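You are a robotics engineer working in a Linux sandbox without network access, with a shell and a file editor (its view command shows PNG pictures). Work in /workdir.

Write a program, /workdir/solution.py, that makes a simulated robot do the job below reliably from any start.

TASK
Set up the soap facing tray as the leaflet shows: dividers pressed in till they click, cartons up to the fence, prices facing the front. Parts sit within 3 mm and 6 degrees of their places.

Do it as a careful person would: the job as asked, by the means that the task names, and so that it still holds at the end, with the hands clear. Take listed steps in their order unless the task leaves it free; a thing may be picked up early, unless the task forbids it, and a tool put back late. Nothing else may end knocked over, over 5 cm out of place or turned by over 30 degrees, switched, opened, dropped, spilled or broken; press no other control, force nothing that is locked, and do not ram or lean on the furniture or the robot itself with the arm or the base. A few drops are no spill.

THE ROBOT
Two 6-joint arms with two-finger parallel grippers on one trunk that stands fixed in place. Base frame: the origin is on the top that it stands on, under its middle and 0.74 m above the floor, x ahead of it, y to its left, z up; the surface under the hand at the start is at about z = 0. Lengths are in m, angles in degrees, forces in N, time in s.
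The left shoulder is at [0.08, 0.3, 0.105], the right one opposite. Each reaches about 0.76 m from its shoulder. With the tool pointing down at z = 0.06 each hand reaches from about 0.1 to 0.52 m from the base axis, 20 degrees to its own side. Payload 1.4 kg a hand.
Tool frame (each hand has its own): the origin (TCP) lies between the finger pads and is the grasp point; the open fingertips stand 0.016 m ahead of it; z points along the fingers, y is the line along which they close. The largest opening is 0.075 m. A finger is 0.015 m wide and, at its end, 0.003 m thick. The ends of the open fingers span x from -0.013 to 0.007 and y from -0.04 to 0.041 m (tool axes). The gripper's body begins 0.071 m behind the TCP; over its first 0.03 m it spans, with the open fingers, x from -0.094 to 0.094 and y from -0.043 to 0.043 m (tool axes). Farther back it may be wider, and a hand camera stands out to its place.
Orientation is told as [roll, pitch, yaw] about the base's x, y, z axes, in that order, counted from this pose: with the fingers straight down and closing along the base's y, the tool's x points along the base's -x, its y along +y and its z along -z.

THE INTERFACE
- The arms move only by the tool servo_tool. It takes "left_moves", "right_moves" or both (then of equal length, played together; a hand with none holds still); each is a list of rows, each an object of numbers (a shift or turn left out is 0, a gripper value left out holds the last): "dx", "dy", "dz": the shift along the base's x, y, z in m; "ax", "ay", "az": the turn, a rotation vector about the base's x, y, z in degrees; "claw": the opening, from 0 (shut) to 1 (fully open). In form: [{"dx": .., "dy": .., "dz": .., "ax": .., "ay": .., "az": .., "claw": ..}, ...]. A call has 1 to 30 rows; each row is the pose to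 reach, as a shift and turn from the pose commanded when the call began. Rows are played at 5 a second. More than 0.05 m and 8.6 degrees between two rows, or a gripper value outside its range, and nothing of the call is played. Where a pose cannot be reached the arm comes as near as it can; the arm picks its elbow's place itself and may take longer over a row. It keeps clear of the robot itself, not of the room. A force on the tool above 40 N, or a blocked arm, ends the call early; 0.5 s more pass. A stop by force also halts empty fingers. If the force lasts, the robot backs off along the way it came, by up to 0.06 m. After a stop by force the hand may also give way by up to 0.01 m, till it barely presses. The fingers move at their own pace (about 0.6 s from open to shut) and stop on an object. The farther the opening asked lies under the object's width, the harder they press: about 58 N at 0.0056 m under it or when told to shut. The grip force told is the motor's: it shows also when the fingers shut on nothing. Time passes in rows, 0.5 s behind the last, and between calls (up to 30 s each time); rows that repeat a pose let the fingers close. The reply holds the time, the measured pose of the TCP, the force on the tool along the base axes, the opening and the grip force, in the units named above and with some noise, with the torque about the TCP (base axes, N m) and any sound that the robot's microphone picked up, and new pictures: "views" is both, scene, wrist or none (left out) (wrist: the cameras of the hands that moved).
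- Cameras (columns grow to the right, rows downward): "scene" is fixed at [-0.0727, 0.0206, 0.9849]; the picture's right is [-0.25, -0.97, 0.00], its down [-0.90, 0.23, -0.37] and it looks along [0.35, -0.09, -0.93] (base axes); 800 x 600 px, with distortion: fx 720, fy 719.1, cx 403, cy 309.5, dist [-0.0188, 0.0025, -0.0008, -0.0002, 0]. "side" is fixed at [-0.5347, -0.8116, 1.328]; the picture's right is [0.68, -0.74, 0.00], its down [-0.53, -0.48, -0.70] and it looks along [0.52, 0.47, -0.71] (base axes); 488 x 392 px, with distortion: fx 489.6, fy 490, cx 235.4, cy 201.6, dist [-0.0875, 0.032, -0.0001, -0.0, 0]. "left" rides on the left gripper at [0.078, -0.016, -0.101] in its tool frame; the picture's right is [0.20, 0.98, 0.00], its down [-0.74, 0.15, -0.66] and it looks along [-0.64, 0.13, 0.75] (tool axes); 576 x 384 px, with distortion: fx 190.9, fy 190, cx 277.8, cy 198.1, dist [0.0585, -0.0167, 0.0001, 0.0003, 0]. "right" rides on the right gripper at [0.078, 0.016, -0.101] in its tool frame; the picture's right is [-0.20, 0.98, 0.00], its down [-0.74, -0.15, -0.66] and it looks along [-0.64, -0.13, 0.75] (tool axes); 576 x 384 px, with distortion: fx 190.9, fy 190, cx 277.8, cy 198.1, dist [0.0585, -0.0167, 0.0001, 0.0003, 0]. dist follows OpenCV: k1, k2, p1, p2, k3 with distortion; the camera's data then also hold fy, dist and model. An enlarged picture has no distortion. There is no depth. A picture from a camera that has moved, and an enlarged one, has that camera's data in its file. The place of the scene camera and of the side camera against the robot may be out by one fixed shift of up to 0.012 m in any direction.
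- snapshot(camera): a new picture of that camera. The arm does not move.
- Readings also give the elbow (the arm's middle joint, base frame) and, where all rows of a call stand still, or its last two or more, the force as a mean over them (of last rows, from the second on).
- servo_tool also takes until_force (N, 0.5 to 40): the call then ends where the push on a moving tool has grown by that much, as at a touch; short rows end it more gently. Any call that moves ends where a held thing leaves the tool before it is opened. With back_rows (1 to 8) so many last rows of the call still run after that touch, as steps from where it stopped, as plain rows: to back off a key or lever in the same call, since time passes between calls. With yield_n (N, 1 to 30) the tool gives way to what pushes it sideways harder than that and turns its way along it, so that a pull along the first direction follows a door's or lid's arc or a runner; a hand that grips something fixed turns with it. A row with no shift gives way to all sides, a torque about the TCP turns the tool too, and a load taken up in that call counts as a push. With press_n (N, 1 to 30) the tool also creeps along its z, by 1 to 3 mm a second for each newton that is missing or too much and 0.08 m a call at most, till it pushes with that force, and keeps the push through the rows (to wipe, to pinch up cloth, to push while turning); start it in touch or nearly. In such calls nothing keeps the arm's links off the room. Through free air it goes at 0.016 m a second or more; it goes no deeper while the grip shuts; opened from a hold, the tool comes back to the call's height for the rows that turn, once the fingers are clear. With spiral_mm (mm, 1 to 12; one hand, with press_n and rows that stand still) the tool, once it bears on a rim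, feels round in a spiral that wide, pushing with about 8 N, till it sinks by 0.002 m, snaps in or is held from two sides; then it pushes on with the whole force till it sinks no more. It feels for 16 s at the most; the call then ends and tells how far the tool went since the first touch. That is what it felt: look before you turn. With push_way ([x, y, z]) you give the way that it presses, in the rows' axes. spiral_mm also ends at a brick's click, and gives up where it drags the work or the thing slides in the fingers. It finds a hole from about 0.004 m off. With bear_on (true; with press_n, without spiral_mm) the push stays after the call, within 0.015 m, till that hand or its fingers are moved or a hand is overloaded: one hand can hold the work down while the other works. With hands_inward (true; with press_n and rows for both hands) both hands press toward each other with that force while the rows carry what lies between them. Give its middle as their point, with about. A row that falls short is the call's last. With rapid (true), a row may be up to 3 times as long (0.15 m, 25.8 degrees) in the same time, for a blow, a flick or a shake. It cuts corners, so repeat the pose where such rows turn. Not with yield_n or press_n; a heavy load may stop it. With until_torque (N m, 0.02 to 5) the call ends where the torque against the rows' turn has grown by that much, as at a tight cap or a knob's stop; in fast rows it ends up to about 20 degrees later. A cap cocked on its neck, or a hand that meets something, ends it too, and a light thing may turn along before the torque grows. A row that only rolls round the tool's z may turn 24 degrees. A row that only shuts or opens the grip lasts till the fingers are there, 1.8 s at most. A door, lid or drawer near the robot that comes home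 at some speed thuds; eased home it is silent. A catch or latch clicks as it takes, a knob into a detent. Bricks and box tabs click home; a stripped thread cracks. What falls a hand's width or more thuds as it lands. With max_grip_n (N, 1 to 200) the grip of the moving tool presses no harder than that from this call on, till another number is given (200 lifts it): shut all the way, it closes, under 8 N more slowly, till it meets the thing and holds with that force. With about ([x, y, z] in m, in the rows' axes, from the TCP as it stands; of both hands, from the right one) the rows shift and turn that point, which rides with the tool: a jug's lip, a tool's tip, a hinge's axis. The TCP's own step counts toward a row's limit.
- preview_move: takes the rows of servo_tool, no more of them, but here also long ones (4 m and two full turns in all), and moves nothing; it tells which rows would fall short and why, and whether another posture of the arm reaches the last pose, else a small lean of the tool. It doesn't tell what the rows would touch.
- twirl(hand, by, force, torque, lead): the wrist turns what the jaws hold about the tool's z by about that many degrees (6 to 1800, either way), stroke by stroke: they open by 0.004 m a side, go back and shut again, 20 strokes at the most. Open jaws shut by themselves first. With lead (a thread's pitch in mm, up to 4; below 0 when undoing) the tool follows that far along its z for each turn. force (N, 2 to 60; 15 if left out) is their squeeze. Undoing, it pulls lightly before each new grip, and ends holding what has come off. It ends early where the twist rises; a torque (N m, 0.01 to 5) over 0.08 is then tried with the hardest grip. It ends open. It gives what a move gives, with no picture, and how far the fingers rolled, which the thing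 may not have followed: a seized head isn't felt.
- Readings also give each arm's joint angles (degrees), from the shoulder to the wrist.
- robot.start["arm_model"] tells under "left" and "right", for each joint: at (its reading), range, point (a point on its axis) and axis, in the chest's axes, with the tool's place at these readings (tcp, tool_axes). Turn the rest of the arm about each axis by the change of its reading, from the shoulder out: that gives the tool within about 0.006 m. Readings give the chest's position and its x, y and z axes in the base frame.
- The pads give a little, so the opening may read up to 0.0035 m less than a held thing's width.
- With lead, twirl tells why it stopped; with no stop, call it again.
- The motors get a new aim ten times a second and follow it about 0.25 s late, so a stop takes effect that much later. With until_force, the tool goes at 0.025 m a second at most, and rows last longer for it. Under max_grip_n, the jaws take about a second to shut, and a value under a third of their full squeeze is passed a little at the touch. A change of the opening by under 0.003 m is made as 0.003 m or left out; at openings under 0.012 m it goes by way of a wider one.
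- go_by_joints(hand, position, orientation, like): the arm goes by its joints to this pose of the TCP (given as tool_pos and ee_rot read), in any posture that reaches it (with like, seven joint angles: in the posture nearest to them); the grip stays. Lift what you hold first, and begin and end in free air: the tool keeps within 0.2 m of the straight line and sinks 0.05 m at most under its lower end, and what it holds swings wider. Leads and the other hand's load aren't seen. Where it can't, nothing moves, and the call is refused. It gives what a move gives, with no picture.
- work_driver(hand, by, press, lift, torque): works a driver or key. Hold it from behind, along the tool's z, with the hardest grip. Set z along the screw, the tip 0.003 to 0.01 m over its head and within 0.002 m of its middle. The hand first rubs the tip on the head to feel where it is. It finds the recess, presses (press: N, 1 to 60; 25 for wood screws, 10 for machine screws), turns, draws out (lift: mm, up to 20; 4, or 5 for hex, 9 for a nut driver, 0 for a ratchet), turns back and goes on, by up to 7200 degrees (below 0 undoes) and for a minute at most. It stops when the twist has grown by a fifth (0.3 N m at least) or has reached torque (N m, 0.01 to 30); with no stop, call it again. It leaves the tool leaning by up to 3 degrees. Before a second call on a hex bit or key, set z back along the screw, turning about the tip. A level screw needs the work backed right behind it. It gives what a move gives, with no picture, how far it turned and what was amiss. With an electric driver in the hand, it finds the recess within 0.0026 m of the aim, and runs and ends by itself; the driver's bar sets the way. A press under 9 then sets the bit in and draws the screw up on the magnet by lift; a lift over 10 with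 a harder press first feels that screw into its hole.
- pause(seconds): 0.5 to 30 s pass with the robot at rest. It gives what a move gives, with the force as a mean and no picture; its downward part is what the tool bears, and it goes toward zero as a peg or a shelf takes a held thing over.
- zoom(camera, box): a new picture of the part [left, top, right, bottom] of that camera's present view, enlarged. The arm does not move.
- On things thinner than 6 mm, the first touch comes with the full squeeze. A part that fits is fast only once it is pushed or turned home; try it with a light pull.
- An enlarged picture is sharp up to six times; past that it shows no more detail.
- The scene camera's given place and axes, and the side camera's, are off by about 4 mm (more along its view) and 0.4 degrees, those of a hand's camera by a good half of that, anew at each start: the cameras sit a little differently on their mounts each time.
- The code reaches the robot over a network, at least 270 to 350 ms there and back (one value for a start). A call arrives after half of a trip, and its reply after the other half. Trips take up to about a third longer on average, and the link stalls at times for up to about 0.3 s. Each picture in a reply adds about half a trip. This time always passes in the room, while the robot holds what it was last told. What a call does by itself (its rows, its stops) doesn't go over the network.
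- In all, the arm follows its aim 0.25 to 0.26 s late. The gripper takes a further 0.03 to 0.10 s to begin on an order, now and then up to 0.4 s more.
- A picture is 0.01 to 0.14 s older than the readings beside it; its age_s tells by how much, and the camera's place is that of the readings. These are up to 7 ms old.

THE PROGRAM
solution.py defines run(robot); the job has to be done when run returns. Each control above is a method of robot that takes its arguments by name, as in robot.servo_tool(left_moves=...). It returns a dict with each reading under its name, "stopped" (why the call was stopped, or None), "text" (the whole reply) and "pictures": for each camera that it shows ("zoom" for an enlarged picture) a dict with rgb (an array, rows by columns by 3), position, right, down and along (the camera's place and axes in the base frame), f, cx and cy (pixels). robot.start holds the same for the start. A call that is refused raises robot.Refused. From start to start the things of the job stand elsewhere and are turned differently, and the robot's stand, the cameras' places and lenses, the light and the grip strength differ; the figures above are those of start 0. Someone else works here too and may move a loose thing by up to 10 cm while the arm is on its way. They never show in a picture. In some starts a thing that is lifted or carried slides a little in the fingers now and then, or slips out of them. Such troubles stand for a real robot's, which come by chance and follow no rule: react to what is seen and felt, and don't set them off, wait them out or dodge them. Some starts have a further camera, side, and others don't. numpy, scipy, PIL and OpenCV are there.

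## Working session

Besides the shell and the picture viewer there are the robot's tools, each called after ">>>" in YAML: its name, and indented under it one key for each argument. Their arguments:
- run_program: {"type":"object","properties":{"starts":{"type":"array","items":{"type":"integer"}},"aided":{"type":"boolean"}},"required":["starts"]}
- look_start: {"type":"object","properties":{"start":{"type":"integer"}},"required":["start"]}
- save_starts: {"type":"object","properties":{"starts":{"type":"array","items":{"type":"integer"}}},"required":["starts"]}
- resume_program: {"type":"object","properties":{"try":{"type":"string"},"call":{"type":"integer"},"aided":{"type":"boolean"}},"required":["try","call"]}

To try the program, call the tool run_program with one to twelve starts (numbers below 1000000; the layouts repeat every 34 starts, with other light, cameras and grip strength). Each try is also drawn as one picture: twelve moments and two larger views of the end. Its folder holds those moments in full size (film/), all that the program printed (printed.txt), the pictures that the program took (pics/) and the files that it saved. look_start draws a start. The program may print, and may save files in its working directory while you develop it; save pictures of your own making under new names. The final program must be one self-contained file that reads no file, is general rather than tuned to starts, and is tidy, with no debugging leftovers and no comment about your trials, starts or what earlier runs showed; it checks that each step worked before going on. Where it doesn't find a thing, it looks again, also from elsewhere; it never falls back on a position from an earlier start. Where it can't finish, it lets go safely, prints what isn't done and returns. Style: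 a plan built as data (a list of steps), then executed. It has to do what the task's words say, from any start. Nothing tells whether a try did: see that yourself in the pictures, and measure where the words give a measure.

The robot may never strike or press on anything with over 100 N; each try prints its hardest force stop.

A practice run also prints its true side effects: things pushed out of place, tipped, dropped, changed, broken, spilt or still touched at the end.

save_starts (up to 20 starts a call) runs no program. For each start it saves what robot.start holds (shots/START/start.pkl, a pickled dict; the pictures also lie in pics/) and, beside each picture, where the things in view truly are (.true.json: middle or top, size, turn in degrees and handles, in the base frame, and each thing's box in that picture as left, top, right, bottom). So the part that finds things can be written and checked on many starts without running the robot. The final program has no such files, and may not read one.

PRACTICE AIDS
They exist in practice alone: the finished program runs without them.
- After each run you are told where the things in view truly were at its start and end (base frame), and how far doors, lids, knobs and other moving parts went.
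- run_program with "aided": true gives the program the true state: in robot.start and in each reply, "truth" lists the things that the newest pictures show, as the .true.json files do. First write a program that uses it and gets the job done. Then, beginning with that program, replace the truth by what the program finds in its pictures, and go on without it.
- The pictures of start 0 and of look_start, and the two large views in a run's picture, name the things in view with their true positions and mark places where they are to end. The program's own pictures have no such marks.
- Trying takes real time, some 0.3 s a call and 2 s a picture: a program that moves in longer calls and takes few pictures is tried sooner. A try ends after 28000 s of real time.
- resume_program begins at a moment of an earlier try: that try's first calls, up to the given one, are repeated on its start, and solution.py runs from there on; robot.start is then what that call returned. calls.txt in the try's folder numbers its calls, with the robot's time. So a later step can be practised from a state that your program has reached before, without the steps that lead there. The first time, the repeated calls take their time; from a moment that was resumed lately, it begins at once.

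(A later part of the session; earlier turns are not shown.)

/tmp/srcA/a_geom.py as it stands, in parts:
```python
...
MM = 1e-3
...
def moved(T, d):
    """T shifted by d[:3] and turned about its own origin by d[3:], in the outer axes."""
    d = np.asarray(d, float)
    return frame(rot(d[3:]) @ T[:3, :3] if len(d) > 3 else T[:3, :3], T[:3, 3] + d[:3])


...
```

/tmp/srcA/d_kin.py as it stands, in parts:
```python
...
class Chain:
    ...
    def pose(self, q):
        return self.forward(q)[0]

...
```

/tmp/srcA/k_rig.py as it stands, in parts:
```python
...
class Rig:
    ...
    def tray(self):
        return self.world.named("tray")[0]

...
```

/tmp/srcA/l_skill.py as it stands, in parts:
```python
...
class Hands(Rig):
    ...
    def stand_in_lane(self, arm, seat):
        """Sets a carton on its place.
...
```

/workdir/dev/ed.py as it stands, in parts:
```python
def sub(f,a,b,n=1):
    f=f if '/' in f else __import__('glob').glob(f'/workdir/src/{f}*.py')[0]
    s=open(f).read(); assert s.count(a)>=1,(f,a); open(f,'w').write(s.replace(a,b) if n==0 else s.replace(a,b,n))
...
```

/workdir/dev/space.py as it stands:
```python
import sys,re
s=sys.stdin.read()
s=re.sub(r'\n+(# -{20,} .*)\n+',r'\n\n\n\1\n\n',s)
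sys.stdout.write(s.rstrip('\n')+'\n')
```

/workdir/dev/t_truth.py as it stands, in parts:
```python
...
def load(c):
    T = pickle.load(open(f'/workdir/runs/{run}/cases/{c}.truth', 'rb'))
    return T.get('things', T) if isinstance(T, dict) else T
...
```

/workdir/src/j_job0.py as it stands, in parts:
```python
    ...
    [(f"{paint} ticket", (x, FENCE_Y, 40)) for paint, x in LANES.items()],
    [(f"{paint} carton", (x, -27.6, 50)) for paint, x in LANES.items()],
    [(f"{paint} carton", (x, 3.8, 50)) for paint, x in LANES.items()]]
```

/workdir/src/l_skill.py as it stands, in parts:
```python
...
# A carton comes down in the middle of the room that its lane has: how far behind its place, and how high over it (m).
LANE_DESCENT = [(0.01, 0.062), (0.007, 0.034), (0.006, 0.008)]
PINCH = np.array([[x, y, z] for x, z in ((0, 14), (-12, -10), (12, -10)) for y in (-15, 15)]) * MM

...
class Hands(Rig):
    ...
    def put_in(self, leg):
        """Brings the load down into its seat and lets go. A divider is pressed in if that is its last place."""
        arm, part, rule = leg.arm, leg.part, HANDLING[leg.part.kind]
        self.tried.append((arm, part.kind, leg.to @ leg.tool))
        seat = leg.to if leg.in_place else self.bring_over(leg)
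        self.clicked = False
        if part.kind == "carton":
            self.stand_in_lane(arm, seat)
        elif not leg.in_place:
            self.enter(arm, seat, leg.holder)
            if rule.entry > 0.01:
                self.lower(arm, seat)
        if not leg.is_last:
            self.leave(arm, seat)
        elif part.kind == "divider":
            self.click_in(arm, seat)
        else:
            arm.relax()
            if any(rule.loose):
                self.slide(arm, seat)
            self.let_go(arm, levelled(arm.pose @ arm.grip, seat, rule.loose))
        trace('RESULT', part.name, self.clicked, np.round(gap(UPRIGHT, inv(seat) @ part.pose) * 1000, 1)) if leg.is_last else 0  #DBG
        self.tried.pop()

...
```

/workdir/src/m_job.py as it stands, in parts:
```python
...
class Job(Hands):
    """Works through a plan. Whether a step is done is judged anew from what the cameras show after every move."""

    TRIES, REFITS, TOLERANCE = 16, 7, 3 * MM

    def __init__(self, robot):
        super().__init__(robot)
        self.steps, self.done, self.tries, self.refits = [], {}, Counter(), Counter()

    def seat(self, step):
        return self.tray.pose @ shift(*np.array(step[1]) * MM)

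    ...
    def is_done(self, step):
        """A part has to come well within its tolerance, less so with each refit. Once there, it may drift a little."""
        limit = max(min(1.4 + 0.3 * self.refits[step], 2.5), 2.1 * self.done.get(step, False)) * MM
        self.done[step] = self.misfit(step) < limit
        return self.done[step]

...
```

```bash
cd /workdir && python - <<'E'
import sys; sys.path.insert(0,'dev')
from ed import *
sub('j_job0','(x, -27.6, 50)','(x, -27.8, 50)'); sub('j_job0','(x, 3.8, 50)','(x, 3.2, 50)')
sub('l_skill','''LANE_DESCENT = [(0.01, 0.062), (0.007, 0.034), (0.006, 0.008)]
''','''LANE_DESCENT = [(0.0105, 0.062), (0.0075, 0.034), (0.0065, 0.008)]
# It is set down a little behind its place, to keep it off what stands in front of it.
LANE_SPARE = 0.5 * MM
''')
sub('l_skill','''        if part.kind == "carton":
            self.stand_in_lane(arm, seat)
''','''        if part.kind == "carton":
            seat = moved(seat, self.tray.pose[:3, 1] * LANE_SPARE)
            self.stand_in_lane(arm, seat)
''')
sub('m_job','TRIES, REFITS, TOLERANCE = 16, 7, 3 * MM','TRIES, REFITS, TOLERANCE = 18, 9, 3 * MM')
sub('m_job','max(min(1.4 + 0.3 * self.refits[step], 2.5), 2.1 * self.done.get(step, False))','max(min(1.4 + 0.2 * self.refits[step], 2.5), 2.0 * self.done.get(step, False))')
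E
cat src/f_world.py; cat /tmp/sweep.txt
```

```text
# ---------------------------------------------------------------- where everything is

def resting(name, *turns):
    """Poses on the table, one for each of the given turns."""
    return [moved(T, -Z * apply(T, SHAPES[name].corners)[:, 2].min()) for T in turns]


def flat_freedom(things, shift_by, turn_by, lift=0.0, tilt=0.0):
    return Freedom(things, frame(None, things[0].place), (shift_by, shift_by, lift, tilt, tilt, turn_by))


def joined(*parts):
    return Shape([Solid(apply(pose, s.corners) / MM, s.paint) for name, pose in parts for s in SHAPES[name].solids])


UPRIGHT, ON_BACK, ON_FACE = np.eye(4), turn(X, -np.pi / 2), turn(X, np.pi / 2)
HALF_TURNS = [turn(axis, np.pi) for axis in (Z, X, Y)]
SIX_SIDES = [UPRIGHT, ON_BACK, ON_FACE, turn(Y, -np.pi / 2), turn(Y, np.pi / 2), HALF_TURNS[1]]

# What comes as one: its name, the paint to look for, that paint's area from above, and its members.
GROUPS = [
    ("tray", "plate", 0.03, [("tray", UPRIGHT)]),
    ("stand", "red", 0.002, [("stand", UPRIGHT), ("fence", shift(0, 0, 0.0225))]),
    ("rack", "wood", 0.015, [("rack", UPRIGHT)] + [("divider", shift(x * MM, 0, 0.033)) for x in RACK_SLOTS]),
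    ("rail", "wood", 0.006, [("rail", UPRIGHT)])]

# The parts by paint: name, how many, and how they lie if they come loose.
LOOSE = {
    "blue": [("sled", 3, [UPRIGHT])], "white": [("divider", 4, [])], "red": [("fence", 1, [])],
    **{paint: [(f"{paint} carton", 2, [UPRIGHT]), (f"{paint} ticket", 1, [ON_BACK])] for paint in LANES}}
# The slots that take a part: the holder, and the part's middle there (mm).
SLOTS = {"divider": [("tray", (x, 3.4, 33)) for x in SOCKETS] + [("rack", (x, 0, 33)) for x in RACK_SLOTS],
         "fence": [("stand", (0, 0, 22.5))]}
# The turns after which a part has nearly the same outline, but is another way round.
MISTAKABLE = {"divider": HALF_TURNS[1:2], "fence": [], "carton": HALF_TURNS[1:2], "sled": [], "ticket": HALF_TURNS}
ASTRAY_DOUBT = np.array([3 * MM] * 3 + [5 * DEG] * 3)
TURN_DOUBT = {"tray": 0.02, "stand": 0.02, "rail": 0.02, "rack": 0.03, "fence": 0.03, "sled": 0.05, "divider": 0.05}


def empty_slots(name, things):
    """The poses that a part can have in empty slots, each with its holder."""
    slots = [(holder.pose @ shift(*np.array(at) * MM), holder) for owner, at in SLOTS.get(name, ()) for holder in things if holder.name == owner]
    return [(pose, holder) for pose, holder in slots if all(norm(t.place - pose[:3, 3]) > 0.015 for t in things if t.name == name)]


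def paint_share(camera, around, thing):
    """The share of the thing's upper faces that shows in its paint, of what should show."""
    paint, view = thing.shape.solids[0].paint, camera.close_up(thing.corners)
    uv = view.project(thing.corners)[0]
    uv = pixel_grid(uv.min(0), uv.max(0), 2)
    _, owner, paints, normal = cast(view, [thing] + around, uv)
    uv = uv[(owner == 0) & (paints == PAINT_NUMBER[paint]) & (normal[:, 2] > 0.7) & view.inside(uv)]
    return (Survey.classify(tone(view.colours(uv))[None] - camera.table)[paint] > 0.4).mean() if len(uv) > 20 else 0.7


def print_vote(view, around, ticket):
    """How well the face that a ticket turns to the camera agrees with its pose, from -1.5 to 1.5.

    Only the label has print, and the heavy print of the price lies in its lower half."""
    front = unit(ticket.place - view.pose[:3, 3]) @ ticket.pose[:3, 1]
    spots = np.mgrid[-13.5:14:1.5, :1, -6:6.1:1].transpose(1, 2, 3, 0)[:, 0] * MM - 5.3 * MM * np.sign(front) * Y
    uv = view.project(apply(ticket.pose, spots))[0]
    seen = (cast(view, [ticket] + around, uv.reshape(-1, 2))[1] == 0).reshape(uv.shape[:2]) & view.inside(uv)
    seen, bright = seen & seen[:, ::-1], tone(view.colours(uv))[..., 0]
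    if abs(front) < 0.25 or (seen[1:] & seen[:-1]).mean() < 0.25:
        return 0.0
    printed = np.clip((np.abs(np.diff(bright, axis=0))[seen[1:] & seen[:-1]].mean() - 0.055) / 0.035, -1, 1)
    upright = np.tanh((bright - bright[:, ::-1])[:, 6:][seen[:, 6:]].mean() / 0.12)
    return printed + 0.5 * upright if front > 0 else -printed


def end_shift(view, around, fence, side, reach):
    """How far along the fence one of its ends lies from its place: where the outline best parts red from the rest.

    None if the view does not show that end clearly."""
    steps = side * np.linspace(-reach, reach, 61)
    bars = [Thing("fence", fence.pose @ shift(d, 0, 0)) for d in steps]
    span = view.project(corners_of([bars[0], bars[-1]])[np.tile(fence.shape.corners[:, 0] * side > 0, 2)])[0]
    uv = pixel_grid(span.min(0), span.max(0), np.sqrt(norm(np.ptp(span, axis=0))) / 12)
    uv = uv[view.inside(uv) & (cast(view, bars[-1:], uv)[1] == 0) & (cast(view, bars[:1], uv)[1] < 0)]
    depth, owner, paint, _ = cast(view, around, uv)
    hidden = np.isin(owner, [k for k, t in enumerate(around) if t.name in ("hand", "arm")])
    covered = np.array([cast(view, [bar], uv)[0] < depth for bar in bars])
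    used = covered[-1] & ~hidden & (paint != PAINT_NUMBER["red"])
    if used.sum() < 100 or hidden.mean() > 0.2:
        return None
    covered, red = covered[:, used], view.colours(uv[used]) @ (1, -1, 0)
    count = covered.sum(1)
    likeness = covered @ (red - red.mean()) / np.sqrt(np.maximum(count * (len(red) - count), 1)) / max(red.std(), 12)
    trace('   end', side, round(likeness.max(), 2), round(steps[likeness.argmax()] * 1000, 1), used.sum())  #DBG
    return steps[likeness.argmax()] if likeness.max() > 0.7 else None


def align_ends(view, around, fence, reach=9 * MM):
    """Slides the fence along to where its ends show, which its long edges cannot tell. Tells whether an end showed."""
    shifts = [d for side in SIDES if (d := end_shift(view, around, fence, side, reach)) is not None]
    if shifts:
        fence.pose = fence.pose @ shift(np.mean(shifts), 0, 0)
    return bool(shifts)


def best_fit(view, around, part, spread):
    """Fits a part, free to shift and turn, in each way round that it might be mistaken for.

    Earlier pictures keep their vote. Gives the share of its edges that show."""
    results = []
    for flip in [UPRIGHT] + MISTAKABLE[part.kind]:
        trial = Thing(part.name, part.pose @ flip)
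        for scale in (1, 0.4):
            fit = Fit([view], around + [trial], [trial], [Freedom([trial], shift(*apply(trial.pose, trial.shape.middle)), scale * spread)], 6)
        share = fit.share(trial) * min(1.0, fit.count.get(trial, 0) / 60) + 0.02 + 0.03 * (trial.pose[2, 2] > 0.9)
        printed = 0.18 * print_vote(view, around, trial) if part.kind == "ticket" else 0
        vote = share + part.lead * (flip is UPRIGHT) + printed
        results.append((vote, len(results), share, trial.pose))
    trace('   flips', part.name, round(part.lead, 2), np.round([r[2] for r in results], 2), np.round([r[0] for r in results], 2))  #DBG
    vote, k, share, part.pose = max(results)
    part.lead = min(0.2, vote - max((other[0] for other in results if other[1] != k), default=0))
    return share


class World:
    """The things on the table, as the cameras show them."""

    def __init__(self):
        self.things, self.groups, self.suspects = [], {group[0]: group for group in GROUPS}, set()
        self.fast, self.unseen, self.forgotten, self.backdrop = [], [], [], {}

    def named(self, name):
        return [t for t in self.things if t.name == name]

    def riders(self, holder):
        """The parts that stand in a tray, rack or stand."""
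        def stands_in(part):
            local = apply(inv(holder.pose), part.place)
            return (np.abs(local[:2]) < holder.shape.hi[:2]).all() and local[2] < 0.056

        return [t for t in self.things if holder.name in self.groups and t.name not in (*self.groups, "leaflet") and stands_in(t)]

    def seated(self):
        return [t for tray in self.named("tray") for t in self.riders(tray)]

    def is_fast(self, thing):
        """Whether this is a divider in a socket that has clicked."""
        return thing.kind == "divider" and any(norm((tray.pose @ seat)[:3, 3] - thing.place) < 0.01 for tray in self.named("tray") for seat in self.fast)

    def forget(self, thing):
        """Gives up the place of a thing. A holder will be looked for with what stood in it."""
        lost = [thing] + self.riders(thing)
        if thing.name in self.groups:
            self.groups[thing.name] = *self.groups[thing.name][:3], [(t.name, inv(thing.pose) @ t.pose) for t in lost]
        self.things, self.forgotten = [t for t in self.things if t not in lost], self.forgotten + lost

    def review(self, camera, view, blockers, held):
        """Checks each thing against a view, and forgets those that are gone.

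        What is on the tray, and what seems to have moved, is looked at closely."""
        seated = [t for t in self.seated() if t not in held and not self.is_fast(t)]
        close = {*self.suspects, *seated, *(self.named("tray") if seated else ())}
        self.unseen = []
        for thing in sorted(self.things, key=lambda t: t.name not in self.groups):
            if thing not in self.things or thing in held or thing.name == "leaflet" or self.is_fast(thing):
                continue
            if thing in close or not self.is_steady(view, thing, blockers):
                thing.doubt = max(0.4 * MM if thing in seated else 1.6 * MM, thing.astray * 2 * MM)
                if not self.is_there(camera, thing, blockers):
                    trace('FORGET', thing.name)  #DBG
                    self.forget(thing)
                    self.unseen += [thing] * (thing in seated and not thing.astray)
        self.suspects = set()

    def is_there(self, camera, thing, blockers, bare=0.42):
        """Fits a thing, with what stands in it, near its known place.

        The farther off it is found, the better its edges have to fit; and much better if its paint does not show."""
        group = {t: t.pose for t in [thing] + self.riders(thing)}
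        around = [t for t in self.things if t is not thing] + blockers
        bare = 0.65 if thing.kind != "sled" and not thing.astray and thing in self.seated() else bare
        for doubt in (1, 3):
            share = self.inspect(camera, list(group), blockers, doubt)
            painted = 1 if thing.name in self.groups else paint_share(camera, around, thing)
            least = np.interp(painted, (0.6, 0.8), (bare, 0.2))
            trace('   inspect' if thing in self.suspects or doubt > 1 else '   seated', thing.name, share and round(share, 2), round(least, 2), np.round(gap(group[thing], thing.pose)[[0, 1, 5]] * 1000, 1), seat_error(self, thing))  #DBG
            if share is not None and share > max(least, min(0.57, 0.2 + 40 * norm(thing.place - group[thing][:3, 3]))):
                return True
            for t, pose in group.items():
                t.pose = pose
            if share is None:
                return True
        return False

    def is_steady(self, view, thing, blockers):
        """Whether a view shows the thing at its place, or at least nothing against that."""
        fit = Fit([view], self.things + blockers, [thing], [flat_freedom([thing], 0.0015, 0.015)], pitch=2.5)
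        fit.undo()
        trace('   review', thing.name, round(fit.share(thing), 2), fit.count.get(thing, 0), np.round(fit.freedoms[0].change[:2] * 1000, 1)) if not fit.share(thing) > 0.5 else 0  #DBG
        return fit.count.get(thing, 0) < 25 or (fit.share(thing) > 0.45 and norm(fit.freedoms[0].change[:2]) < 0.003)

    def is_complete(self):
        has_parts = all(paint in self.backdrop and not self.missing(paint) for paint in LOOSE)
        return has_parts and all(self.named(name) for name in (*self.groups, "leaflet"))

    def inspect(self, camera, things, blockers, doubt=1.0):
        """Fits things that move as one to an enlarged picture; gives the share of their edges that it shows, or None if
        they are hidden."""
        view, first = camera.close_up(corners_of(things)), things[0]
        around = [t for t in self.things if t not in things] + blockers
        fit = Fit([view], around + things, things, [flat_freedom(things, 0.003 * doubt, TURN_DOUBT.get(first.kind, 0.1))], round(8 * doubt))
        if first.kind == "fence" and not align_ends(view, around, first) and align_ends(view, around, first, 0.1):
            align_ends(view, around, first)
        if first.kind == "ticket" and first.pose[2, 1] < -0.7:
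            first.pose = max((first.pose, first.pose @ HALF_TURNS[2]), key=lambda pose: print_vote(view, around, Thing(first.name, pose)))
        return fit.share(*things) if sum(fit.count.values()) >= 30 else None

    def find_leaflet(self, survey, blockers):
        """Finds the leaflet, which faces the robot, by its coloured drawings and then by its outline, in light or in
        shade."""
        shape, stack = joined(("leaflet", UPRIGHT)), survey.evidence(1.0)
        shape.middle = np.array([0.106, 0.016, 0.033])
        found = [survey.match(shape, "green", [UPRIGHT], seed, stack, np.arange(-93, -86, 3) * DEG, 0.02)
                 for seed in survey.seeds("green", 0.0005, 14)]
        pose, agree = max(found, key=lambda f: f[1], default=(None, 0))
        if agree > 0.3:
            sheets = [Thing("sheet", pose, sheet) for sheet in SHEETS]
            scores = [Fit([survey.view], self.things + blockers + [t], [t], [flat_freedom([t], 0.008, 0.04)], 8).score for t in sheets]
            trace('leaflet', round(agree, 2), np.round(scores))  #DBG
            self.things.append(Thing("leaflet", sheets[np.argmax(scores)].pose))
            survey.claim(self.things[-1])

    def find_group(self, camera, survey, blockers, name, paint, area, members):
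        shape, stack, found = joined(*members), survey.evidence(1.0), []
        for seed in survey.seeds(paint, area, 6):
            pose, agree = survey.match(shape, paint, [UPRIGHT], seed, stack, np.arange(-np.pi, 0, 6 * DEG))
            for flip in ((0, np.pi) if name == "tray" else (0,)) if agree > 0.15 else ():
                things = [Thing(n, pose @ turn(Z, flip) @ T) for n, T in members]
                fit = Fit([survey.view], self.things + things + blockers, things, [flat_freedom(things, 0.005, 0.04)], 8)
                found.append((agree + 0.7 * max(fit.share(t) for t in things[:2]), len(found), agree, things))
        found = sorted(found, reverse=True)[:3]
        found = [(agree + (self.inspect(camera, things, blockers) or 0), k, agree, things)
                 for score, k, agree, things in found if score > max(0.4, found[0][0] - 0.3)]
        trace(name, np.round([f[0] for f in found], 2))  #DBG
        SCORES.append((name, sorted([f[0] for f in found])[::-1][:1]))  #DBG
        if found and max(found)[0] > (0.55 if name == "rail" else 0.7):
            self.things += max(found)[3]
            for thing in max(found)[3]:
                survey.claim(thing)

    def find_loose(self, camera, survey, blockers, paint):
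        """Adds the best match of a missing part that lies on the table as usual; tells whether there was one."""
        stack, found = survey.evidence(0.6), []
        for seed in survey.seeds(paint, 0.001, 8):
            for name, usual in self.missing(paint):
                for rest in resting(name, *usual):
                    for half in (0, np.pi) if name == "sled" else (0,):
                        turns = half + np.arange(0, np.pi, 12 * DEG)
                        pose, agree = survey.match(SHAPES[name], paint, [rest], seed, stack, turns)
                        if agree > 0.15:
                            thing = Thing(name, pose)
                            fit = Fit([survey.view], self.things + [thing] + blockers, [thing], [flat_freedom([thing], 0.003, 0.1)], 6)
                            found.append((agree + 0.7 * fit.share(thing), len(found), agree, thing))
        found = sorted(found, reverse=True)[:4]
        trace(paint, [(f[3].kind, round(f[0], 2)) for f in found])  #DBG
        found = [(0.6 * agree + (self.inspect(camera, [thing], blockers) or 0), k, agree, thing)
                 for score, k, agree, thing in found if score > max(0.4, found[0][0] - 0.3)]
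        trace('   ', [(f[3].kind, round(f[0], 2), round(f[2], 2)) for f in found])  #DBG
        if not found or max(found)[0] < 0.75:
            return False
        SCORES.append((max(found)[3].name, [max(found)[0]]))  #DBG
        self.things.append(max(found)[3])
        survey.claim(self.things[-1])
        return True

    def distrust(self, part):
        """How much less a match counts for each time that such a part was wrongly taken to be there."""
        return 0.07 * sum(t.astray and t.name == part.name and norm(t.place - part.place) < 0.025 for t in self.forgotten)

    def find_slotted(self, camera, blockers, name):
        """Adds a missing part if it has fallen into a slot; tells whether it has."""
        for pose, holder in empty_slots(name, self.things):
            part = Thing(name, pose)
            share = best_fit(camera.close_up(holder.corners), self.things + blockers, part, 0.6 * ASTRAY_DOUBT)
            trace('slot', holder.name, round(share, 2), np.round(gap(pose, part.pose) * 1000, 1))  #DBG
            if share - self.distrust(part) > 0.68 and norm(part.place - pose[:3, 3]) < 0.012:
                part.astray = True
                self.things.append(part)
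                return True
        return False

    def find_astray(self, camera, survey, blockers, paint):
        """Adds a missing part that lies anyhow, if a patch of its paint turns out to be one; tells whether one did.

        The part has to cover paint that no known thing explains."""
        view, around, relief = survey.view, self.things + blockers, Relief(self.things)
        seen, against = survey.unexplained(paint, around)
        if camera.name == "scene":
            seen = seen * (1 - self.backdrop.get(paint, 0))
        seen, size = np.clip((seen - 0.2) / 0.65, 0, 1), 0.001 * view.f / view.pose[2, 3]
        if paint in LANES:
            near = cv2.dilate(cv2.GaussianBlur(seen, (0, 0), 2 * size), np.ones((int(40 * size) | 1,) * 2, np.uint8))
            seen = np.minimum(seen + near * survey.unexplained("white", around)[0], 1)
            seen = cv2.morphologyEx(seen, cv2.MORPH_CLOSE, np.ones((int(12 * size) | 1,) * 2, np.uint8))

        def worth(part):
            share = best_fit(camera.close_up(part.corners, 6), around, part, ASTRAY_DOUBT)
            covered = seen[outline(view, part)]
            return share - self.distrust(part) - 2 * max(0, 0.35 - covered.sum() / max(covered.size, 1))

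        dense = cv2.GaussianBlur(seen, (0, 0), (12 if paint in LANES else 25) * size)
        for _ in range(5):
            _, peak, _, seed = cv2.minMaxLoc(dense)
            cv2.circle(dense, seed, int(60 * size), 0, -1)
            found = [(score / size ** 2, Thing(name, pose)) for name, _ in self.missing(paint) if peak > 0.06
                     for score, pose in likely_poses(view, seen - against, relief, name, seed)]
            found.sort(key=lambda f: -f[0])
            fits = [(worth(part) + 0.3 * (score / found[0][0] - 1), k, part)
                    for k, (score, part) in enumerate(found[:10]) if score > max(130, 0.55 * found[0][0])]
            trace('astray', paint, seed, round(peak, 2), [round(f[0]) for f in found[:4]], [(round(float(f[0]), 2), f[2].kind, np.round(f[2].place * 1000).tolist(), np.round(f[2].pose[2, :3], 1).tolist()) for f in sorted(fits, reverse=True)[:3]])  #DBG
            if fits and max(fits)[0] > 0.52:
                part = max(fits)[2]
                relief.settle(part, view.pose[:3, 3])
                part.astray, part.doubt = True, 3 * MM
                self.things.append(part)
                survey.claim(part)
                return True
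        return False

    def missing(self, paint):
        return [(name, usual) for name, count, usual in LOOSE[paint] if len(self.named(name)) < count]

    def may_be_in_tray(self, paint):
        """Whether the missing parts of this paint may just be those that could not be made out in the tray."""
        missing = dict(self.missing(paint))
        return sum(part.name in missing for part in self.unseen) >= len(missing)

    def restore(self, test):
        """Takes back parts that could not be made out in the tray, if they have not turned up elsewhere and pass a
        test."""
        for part in self.unseen:
            missing = [name for paint in LOOSE for name, _ in self.missing(paint)]
            wanted = part not in self.things and part.name in missing
            room = clearances(apply(part.pose, part_skin(part.name)), [t for t in self.things if t.astray], 0.01).min()
            if wanted and room > -4 * MM and test(part):
                trace('RESTORE', part.name)  #DBG
                self.things.append(part)

    def search(self, camera, view, blockers):
        """Looks in a camera's view for whatever has no known place."""
        survey = Survey(view, blockers + self.things + self.unseen)
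        camera.table = survey.table
        if not self.named("leaflet"):
            self.find_leaflet(survey, blockers)
        for group in self.groups.values():
            if not self.named(group[0]):
                self.find_group(camera, survey, blockers, *group)
        for paint in (paint for paint in LOOSE if paint not in self.backdrop or camera.name != "scene"):
            while self.missing(paint) and self.find_loose(camera, survey, blockers, paint):
                pass
        for name in (name for paint in LOOSE for name, _ in self.missing(paint) if all(part.name != name for part in self.unseen)):
            self.find_slotted(camera, blockers, name)
        for paint in sorted(LOOSE, key=self.may_be_in_tray):
            while self.missing(paint) and self.find_astray(camera, survey, blockers, paint):
                self.restore(lambda part: self.is_there(camera, part, blockers))
        self.restore(lambda part: self.is_there(camera, part, blockers, 0.25))
        self.restore(lambda part: True)
        return survey

    def note_backdrop(self, survey):
        """What shows of a paint when all its parts have first been found is no part of the kit."""
        for paint in (paint for paint in LOOSE if paint not in self.backdrop and not self.missing(paint)):
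            self.backdrop[paint] = cv2.dilate(survey.maps[paint] * survey.open, np.ones((3, 3), np.uint8)).clip(0, 1)
0 12s  d:L>tray>R d:L d:L d:L s:L s:L s:L f:R t:RL t:LR t:LR c:R c:R c:R c:R c:R c:R
1 10s  d:L>tray>R d:L d:L d:L s:L s:L s:L f:R t:RL t:LR t:LR c:L c:R c:R c:R c:R c:R
2 13s  d:L d:L d:L d:L s:L s:L s:L f:L t:RL4.1 t:RL t:LR3.4 c:L c:R c:R c:R3.5>L c:R>L c:R>L
3 10s  d:R d:L d:L d:L s:L s:L s:L f:L t:R t:LR t:RL c:R c:R c:R c:R c:R c:R
```

```bash
sleep 560; cat /tmp/sweep.txt | wc -l; grep -E 'FAIL|EAGER' /tmp/sweep.txt
```

```text
59
18 17s  d:L d:L d:L d:L s:L s:L s:L f:L t:RL t:LR t:LR c:L c:R c:R c:R c:R c:EAGERR3.9>R
```

```bash
sleep 480; cat /tmp/sweep.txt | wc -l; grep -E 'FAIL|EAGER' /tmp/sweep.txt; grep -E '[A-Z]([6-9]|1[0-9])\.[0-9]' /tmp/sweep.txt | sort -n
```

```text
114
18 17s  d:L d:L d:L d:L s:L s:L s:L f:L t:RL t:LR t:LR c:L c:R c:R c:R c:R c:EAGERR3.9>R
5 15s  d:L d:L d:L d:L s:L s:L s:L7.0>L f:L t:RL t:RL t:RL c:L c:R c:R c:R3.0>L c:L c:R
5 15s  d:L d:L d:L d:L s:L s:L s:L7.0>L f:L t:RL t:RL t:RL c:L c:R c:R c:R3.0>L c:L c:R
5 16s  d:L d:L d:L d:L s:L s:L s:L7.0>L f:L t:RL t:RL t:RL c:L c:L c:R c:R3.0>L c:R c:R
7 15s  d:R d:R d:R d:R s:R s:R s:L>R f:R t:(carton)R6.2>R4.2>LR t:LR t:LR c:R c:R c:R c:R4.5>R c:R c:R
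7 16s  d:R d:R d:R d:R s:R s:R s:L>R f:R t:(carton)R6.1>R4.1>LR t:LR t:LR c:R c:R c:R c:R3.8>R c:R c:R
7 19s  d:R d:R d:R d:R s:R s:R>R s:L>R f:R t:(carton)R6.3>R4.2>LR t:LR t:LR c:R c:R c:R c:L5.7>R c:R c:R
11 14s  d:L d:L d:L d:L s:L s:L s:L f:L t:RL6.1 t:RL t:RL c:L c:R c:R c:R>L c:L c:R>L
21 10s  d:L d:L d:L d:L s:L s:L s:L f:L t:LR t:(carton)R6.7>RL4.7 t:LR3.7 c:R c:R c:R c:R c:R c:R
21 11s  d:L d:L d:L d:L s:L s:L s:L f:L t:LR t:(carton)R6.7>RL4.7 t:LR3.7 c:R c:R c:R c:R c:R c:R
21 9s  d:L d:L d:L d:L s:L s:L s:L f:L t:LR t:(carton)R6.7>RL4.7 t:LR3.7 c:R c:R c:R c:L c:R c:R
```

```bash
cd /workdir; sort -n /tmp/sweep.txt | cut -c1-150 | awk '{k=$1; c[k]++} END{for(k in c) if(c[k]!=3) print k,c[k]}'; grep -v ' d:' /tmp/sweep.txt | head -20; pgrep -fa t_plan2
```

```text
numpy/_core/fromnumeric.py:3860: RuntimeWarning: Mean of empty slice.
  return _methods._mean(a, axis=axis, dtype=dtype,
numpy/_core/_methods.py:144: RuntimeWarning: invalid value encountered in scalar divide
  ret = ret.dtype.type(ret / rcount)
numpy/_core/fromnumeric.py:3860: RuntimeWarning: Mean of empty slice.
  return _methods._mean(a, axis=axis, dtype=dtype,
numpy/_core/_methods.py:144: RuntimeWarning: invalid value encountered in scalar divide
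  ret = ret.dtype.type(ret / rcount)
numpy/_core/fromnumeric.py:3860: RuntimeWarning: Mean of empty slice.
  return _methods._mean(a, axis=axis, dtype=dtype,
numpy/_core/_methods.py:144: RuntimeWarning: invalid value encountered in scalar divide
  ret = ret.dtype.type(ret / rcount)
```

```bash
cd /workdir; grep -A1 'ret = ret' /tmp/sweep.txt | grep ' d:'; cd dev; python - <<'E'
import pickle,collections
for s in range(34):
    L,cl=pickle.load(open(f'/workdir/parked/w{s}.pkl','rb')); c=collections.Counter(n for n,p in L)
    if len(L)!=22: print(s,len(L),dict(c))
E
```

```text
22 13s  d:R d:R d:R d:R s:L s:L s:L f:L t:RL3.3 t:RL t:RL c:L c:R c:R c:R>L c:R3.3 c:R>L
22 11s  d:R d:R d:R d:R s:L s:L s:L f:L t:RL3.4 t:RL t:RL c:L c:L c:R c:R>L c:R>L c:R
22 12s  d:R d:R d:R d:R s:L s:L s:L f:L t:RL3.3 t:RL t:LR c:L c:L c:R c:R>L c:R>L c:R
2 21 {'tray': 1, 'sled': 3, 'fence': 1, 'pink ticket': 1, 'pink carton': 2, 'green ticket': 1, 'green carton': 2, 'yellow ticket': 1, 'yellow carton': 2, 'leaflet': 1, 'stand': 1, 'rack': 1, 'divider': 4}
9 21 {'tray': 1, 'sled': 3, 'fence': 1, 'pink ticket': 1, 'pink carton': 2, 'green ticket': 1, 'green carton': 2, 'yellow ticket': 1, 'yellow carton': 2, 'leaflet': 1, 'rack': 1, 'divider': 4, 'rail': 1}
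22 17 {'tray': 1, 'sled': 3, 'fence': 1, 'pink ticket': 1, 'pink carton': 2, 'green ticket': 1, 'green carton': 2, 'yellow ticket': 1, 'yellow carton': 2, 'leaflet': 1, 'stand': 1, 'rail': 1}
27 21 {'tray': 1, 'sled': 3, 'fence': 1, 'pink ticket': 1, 'pink carton': 2, 'green ticket': 1, 'green carton': 2, 'yellow ticket': 1, 'yellow carton': 2, 'leaflet': 1, 'stand': 1, 'rack': 1, 'divider': 4}
28 21 {'tray': 1, 'sled': 2, 'fence': 1, 'pink ticket': 1, 'pink carton': 2, 'green ticket': 1, 'green carton': 2, 'yellow ticket': 1, 'yellow carton': 2, 'leaflet': 1, 'stand': 1, 'rack': 1, 'divider': 4, 'rail': 1}
31 21 {'tray': 1, 'sled': 3, 'fence': 1, 'pink ticket': 1, 'pink carton': 2, 'green ticket': 1, 'green carton': 2, 'yellow ticket': 1, 'yellow carton': 2, 'leaflet': 1, 'stand': 1, 'rack': 1, 'divider': 4}
```

```bash
cd /workdir && cat build.sh tidy.sh dev/sum.sh && ./build.sh && python -c "import solution" && echo ok
```

```text
#!/bin/bash
cd /workdir; cat src/*.py dev/head.py $@ > solution.py; python -m py_compile solution.py
#!/bin/bash
cd /workdir; cat src/*.py | grep -v '#DBG' | python dev/space.py | python dev/wrap.py > solution.py; python -m py_compile solution.py
#!/bin/bash
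# short account of runs: dev/sum.sh 015
cd /workdir/runs
for d in $1*; do echo "## $d  $(tail -1 $d/trace.txt | cut -d']' -f1)] steps $(grep -c ===== $d/trace.txt) drops $(grep -c dropped $d/trace.txt) press $(grep -c press $d/trace.txt) rests $(grep -c rests $d/trace.txt) $(grep ===== $d/trace.txt | tail -1 | awk '{print $NF}')s"
grep -E 'TROUBLE|SLID|FAILED|STOP|FORGET|inspect|in place|thud' $d/trace.txt | cut -c1-${2:-150} | head -${3:-14}; grep -E 'Not done|Giving|Error' $d/printed.txt | head -3; done
ok
```

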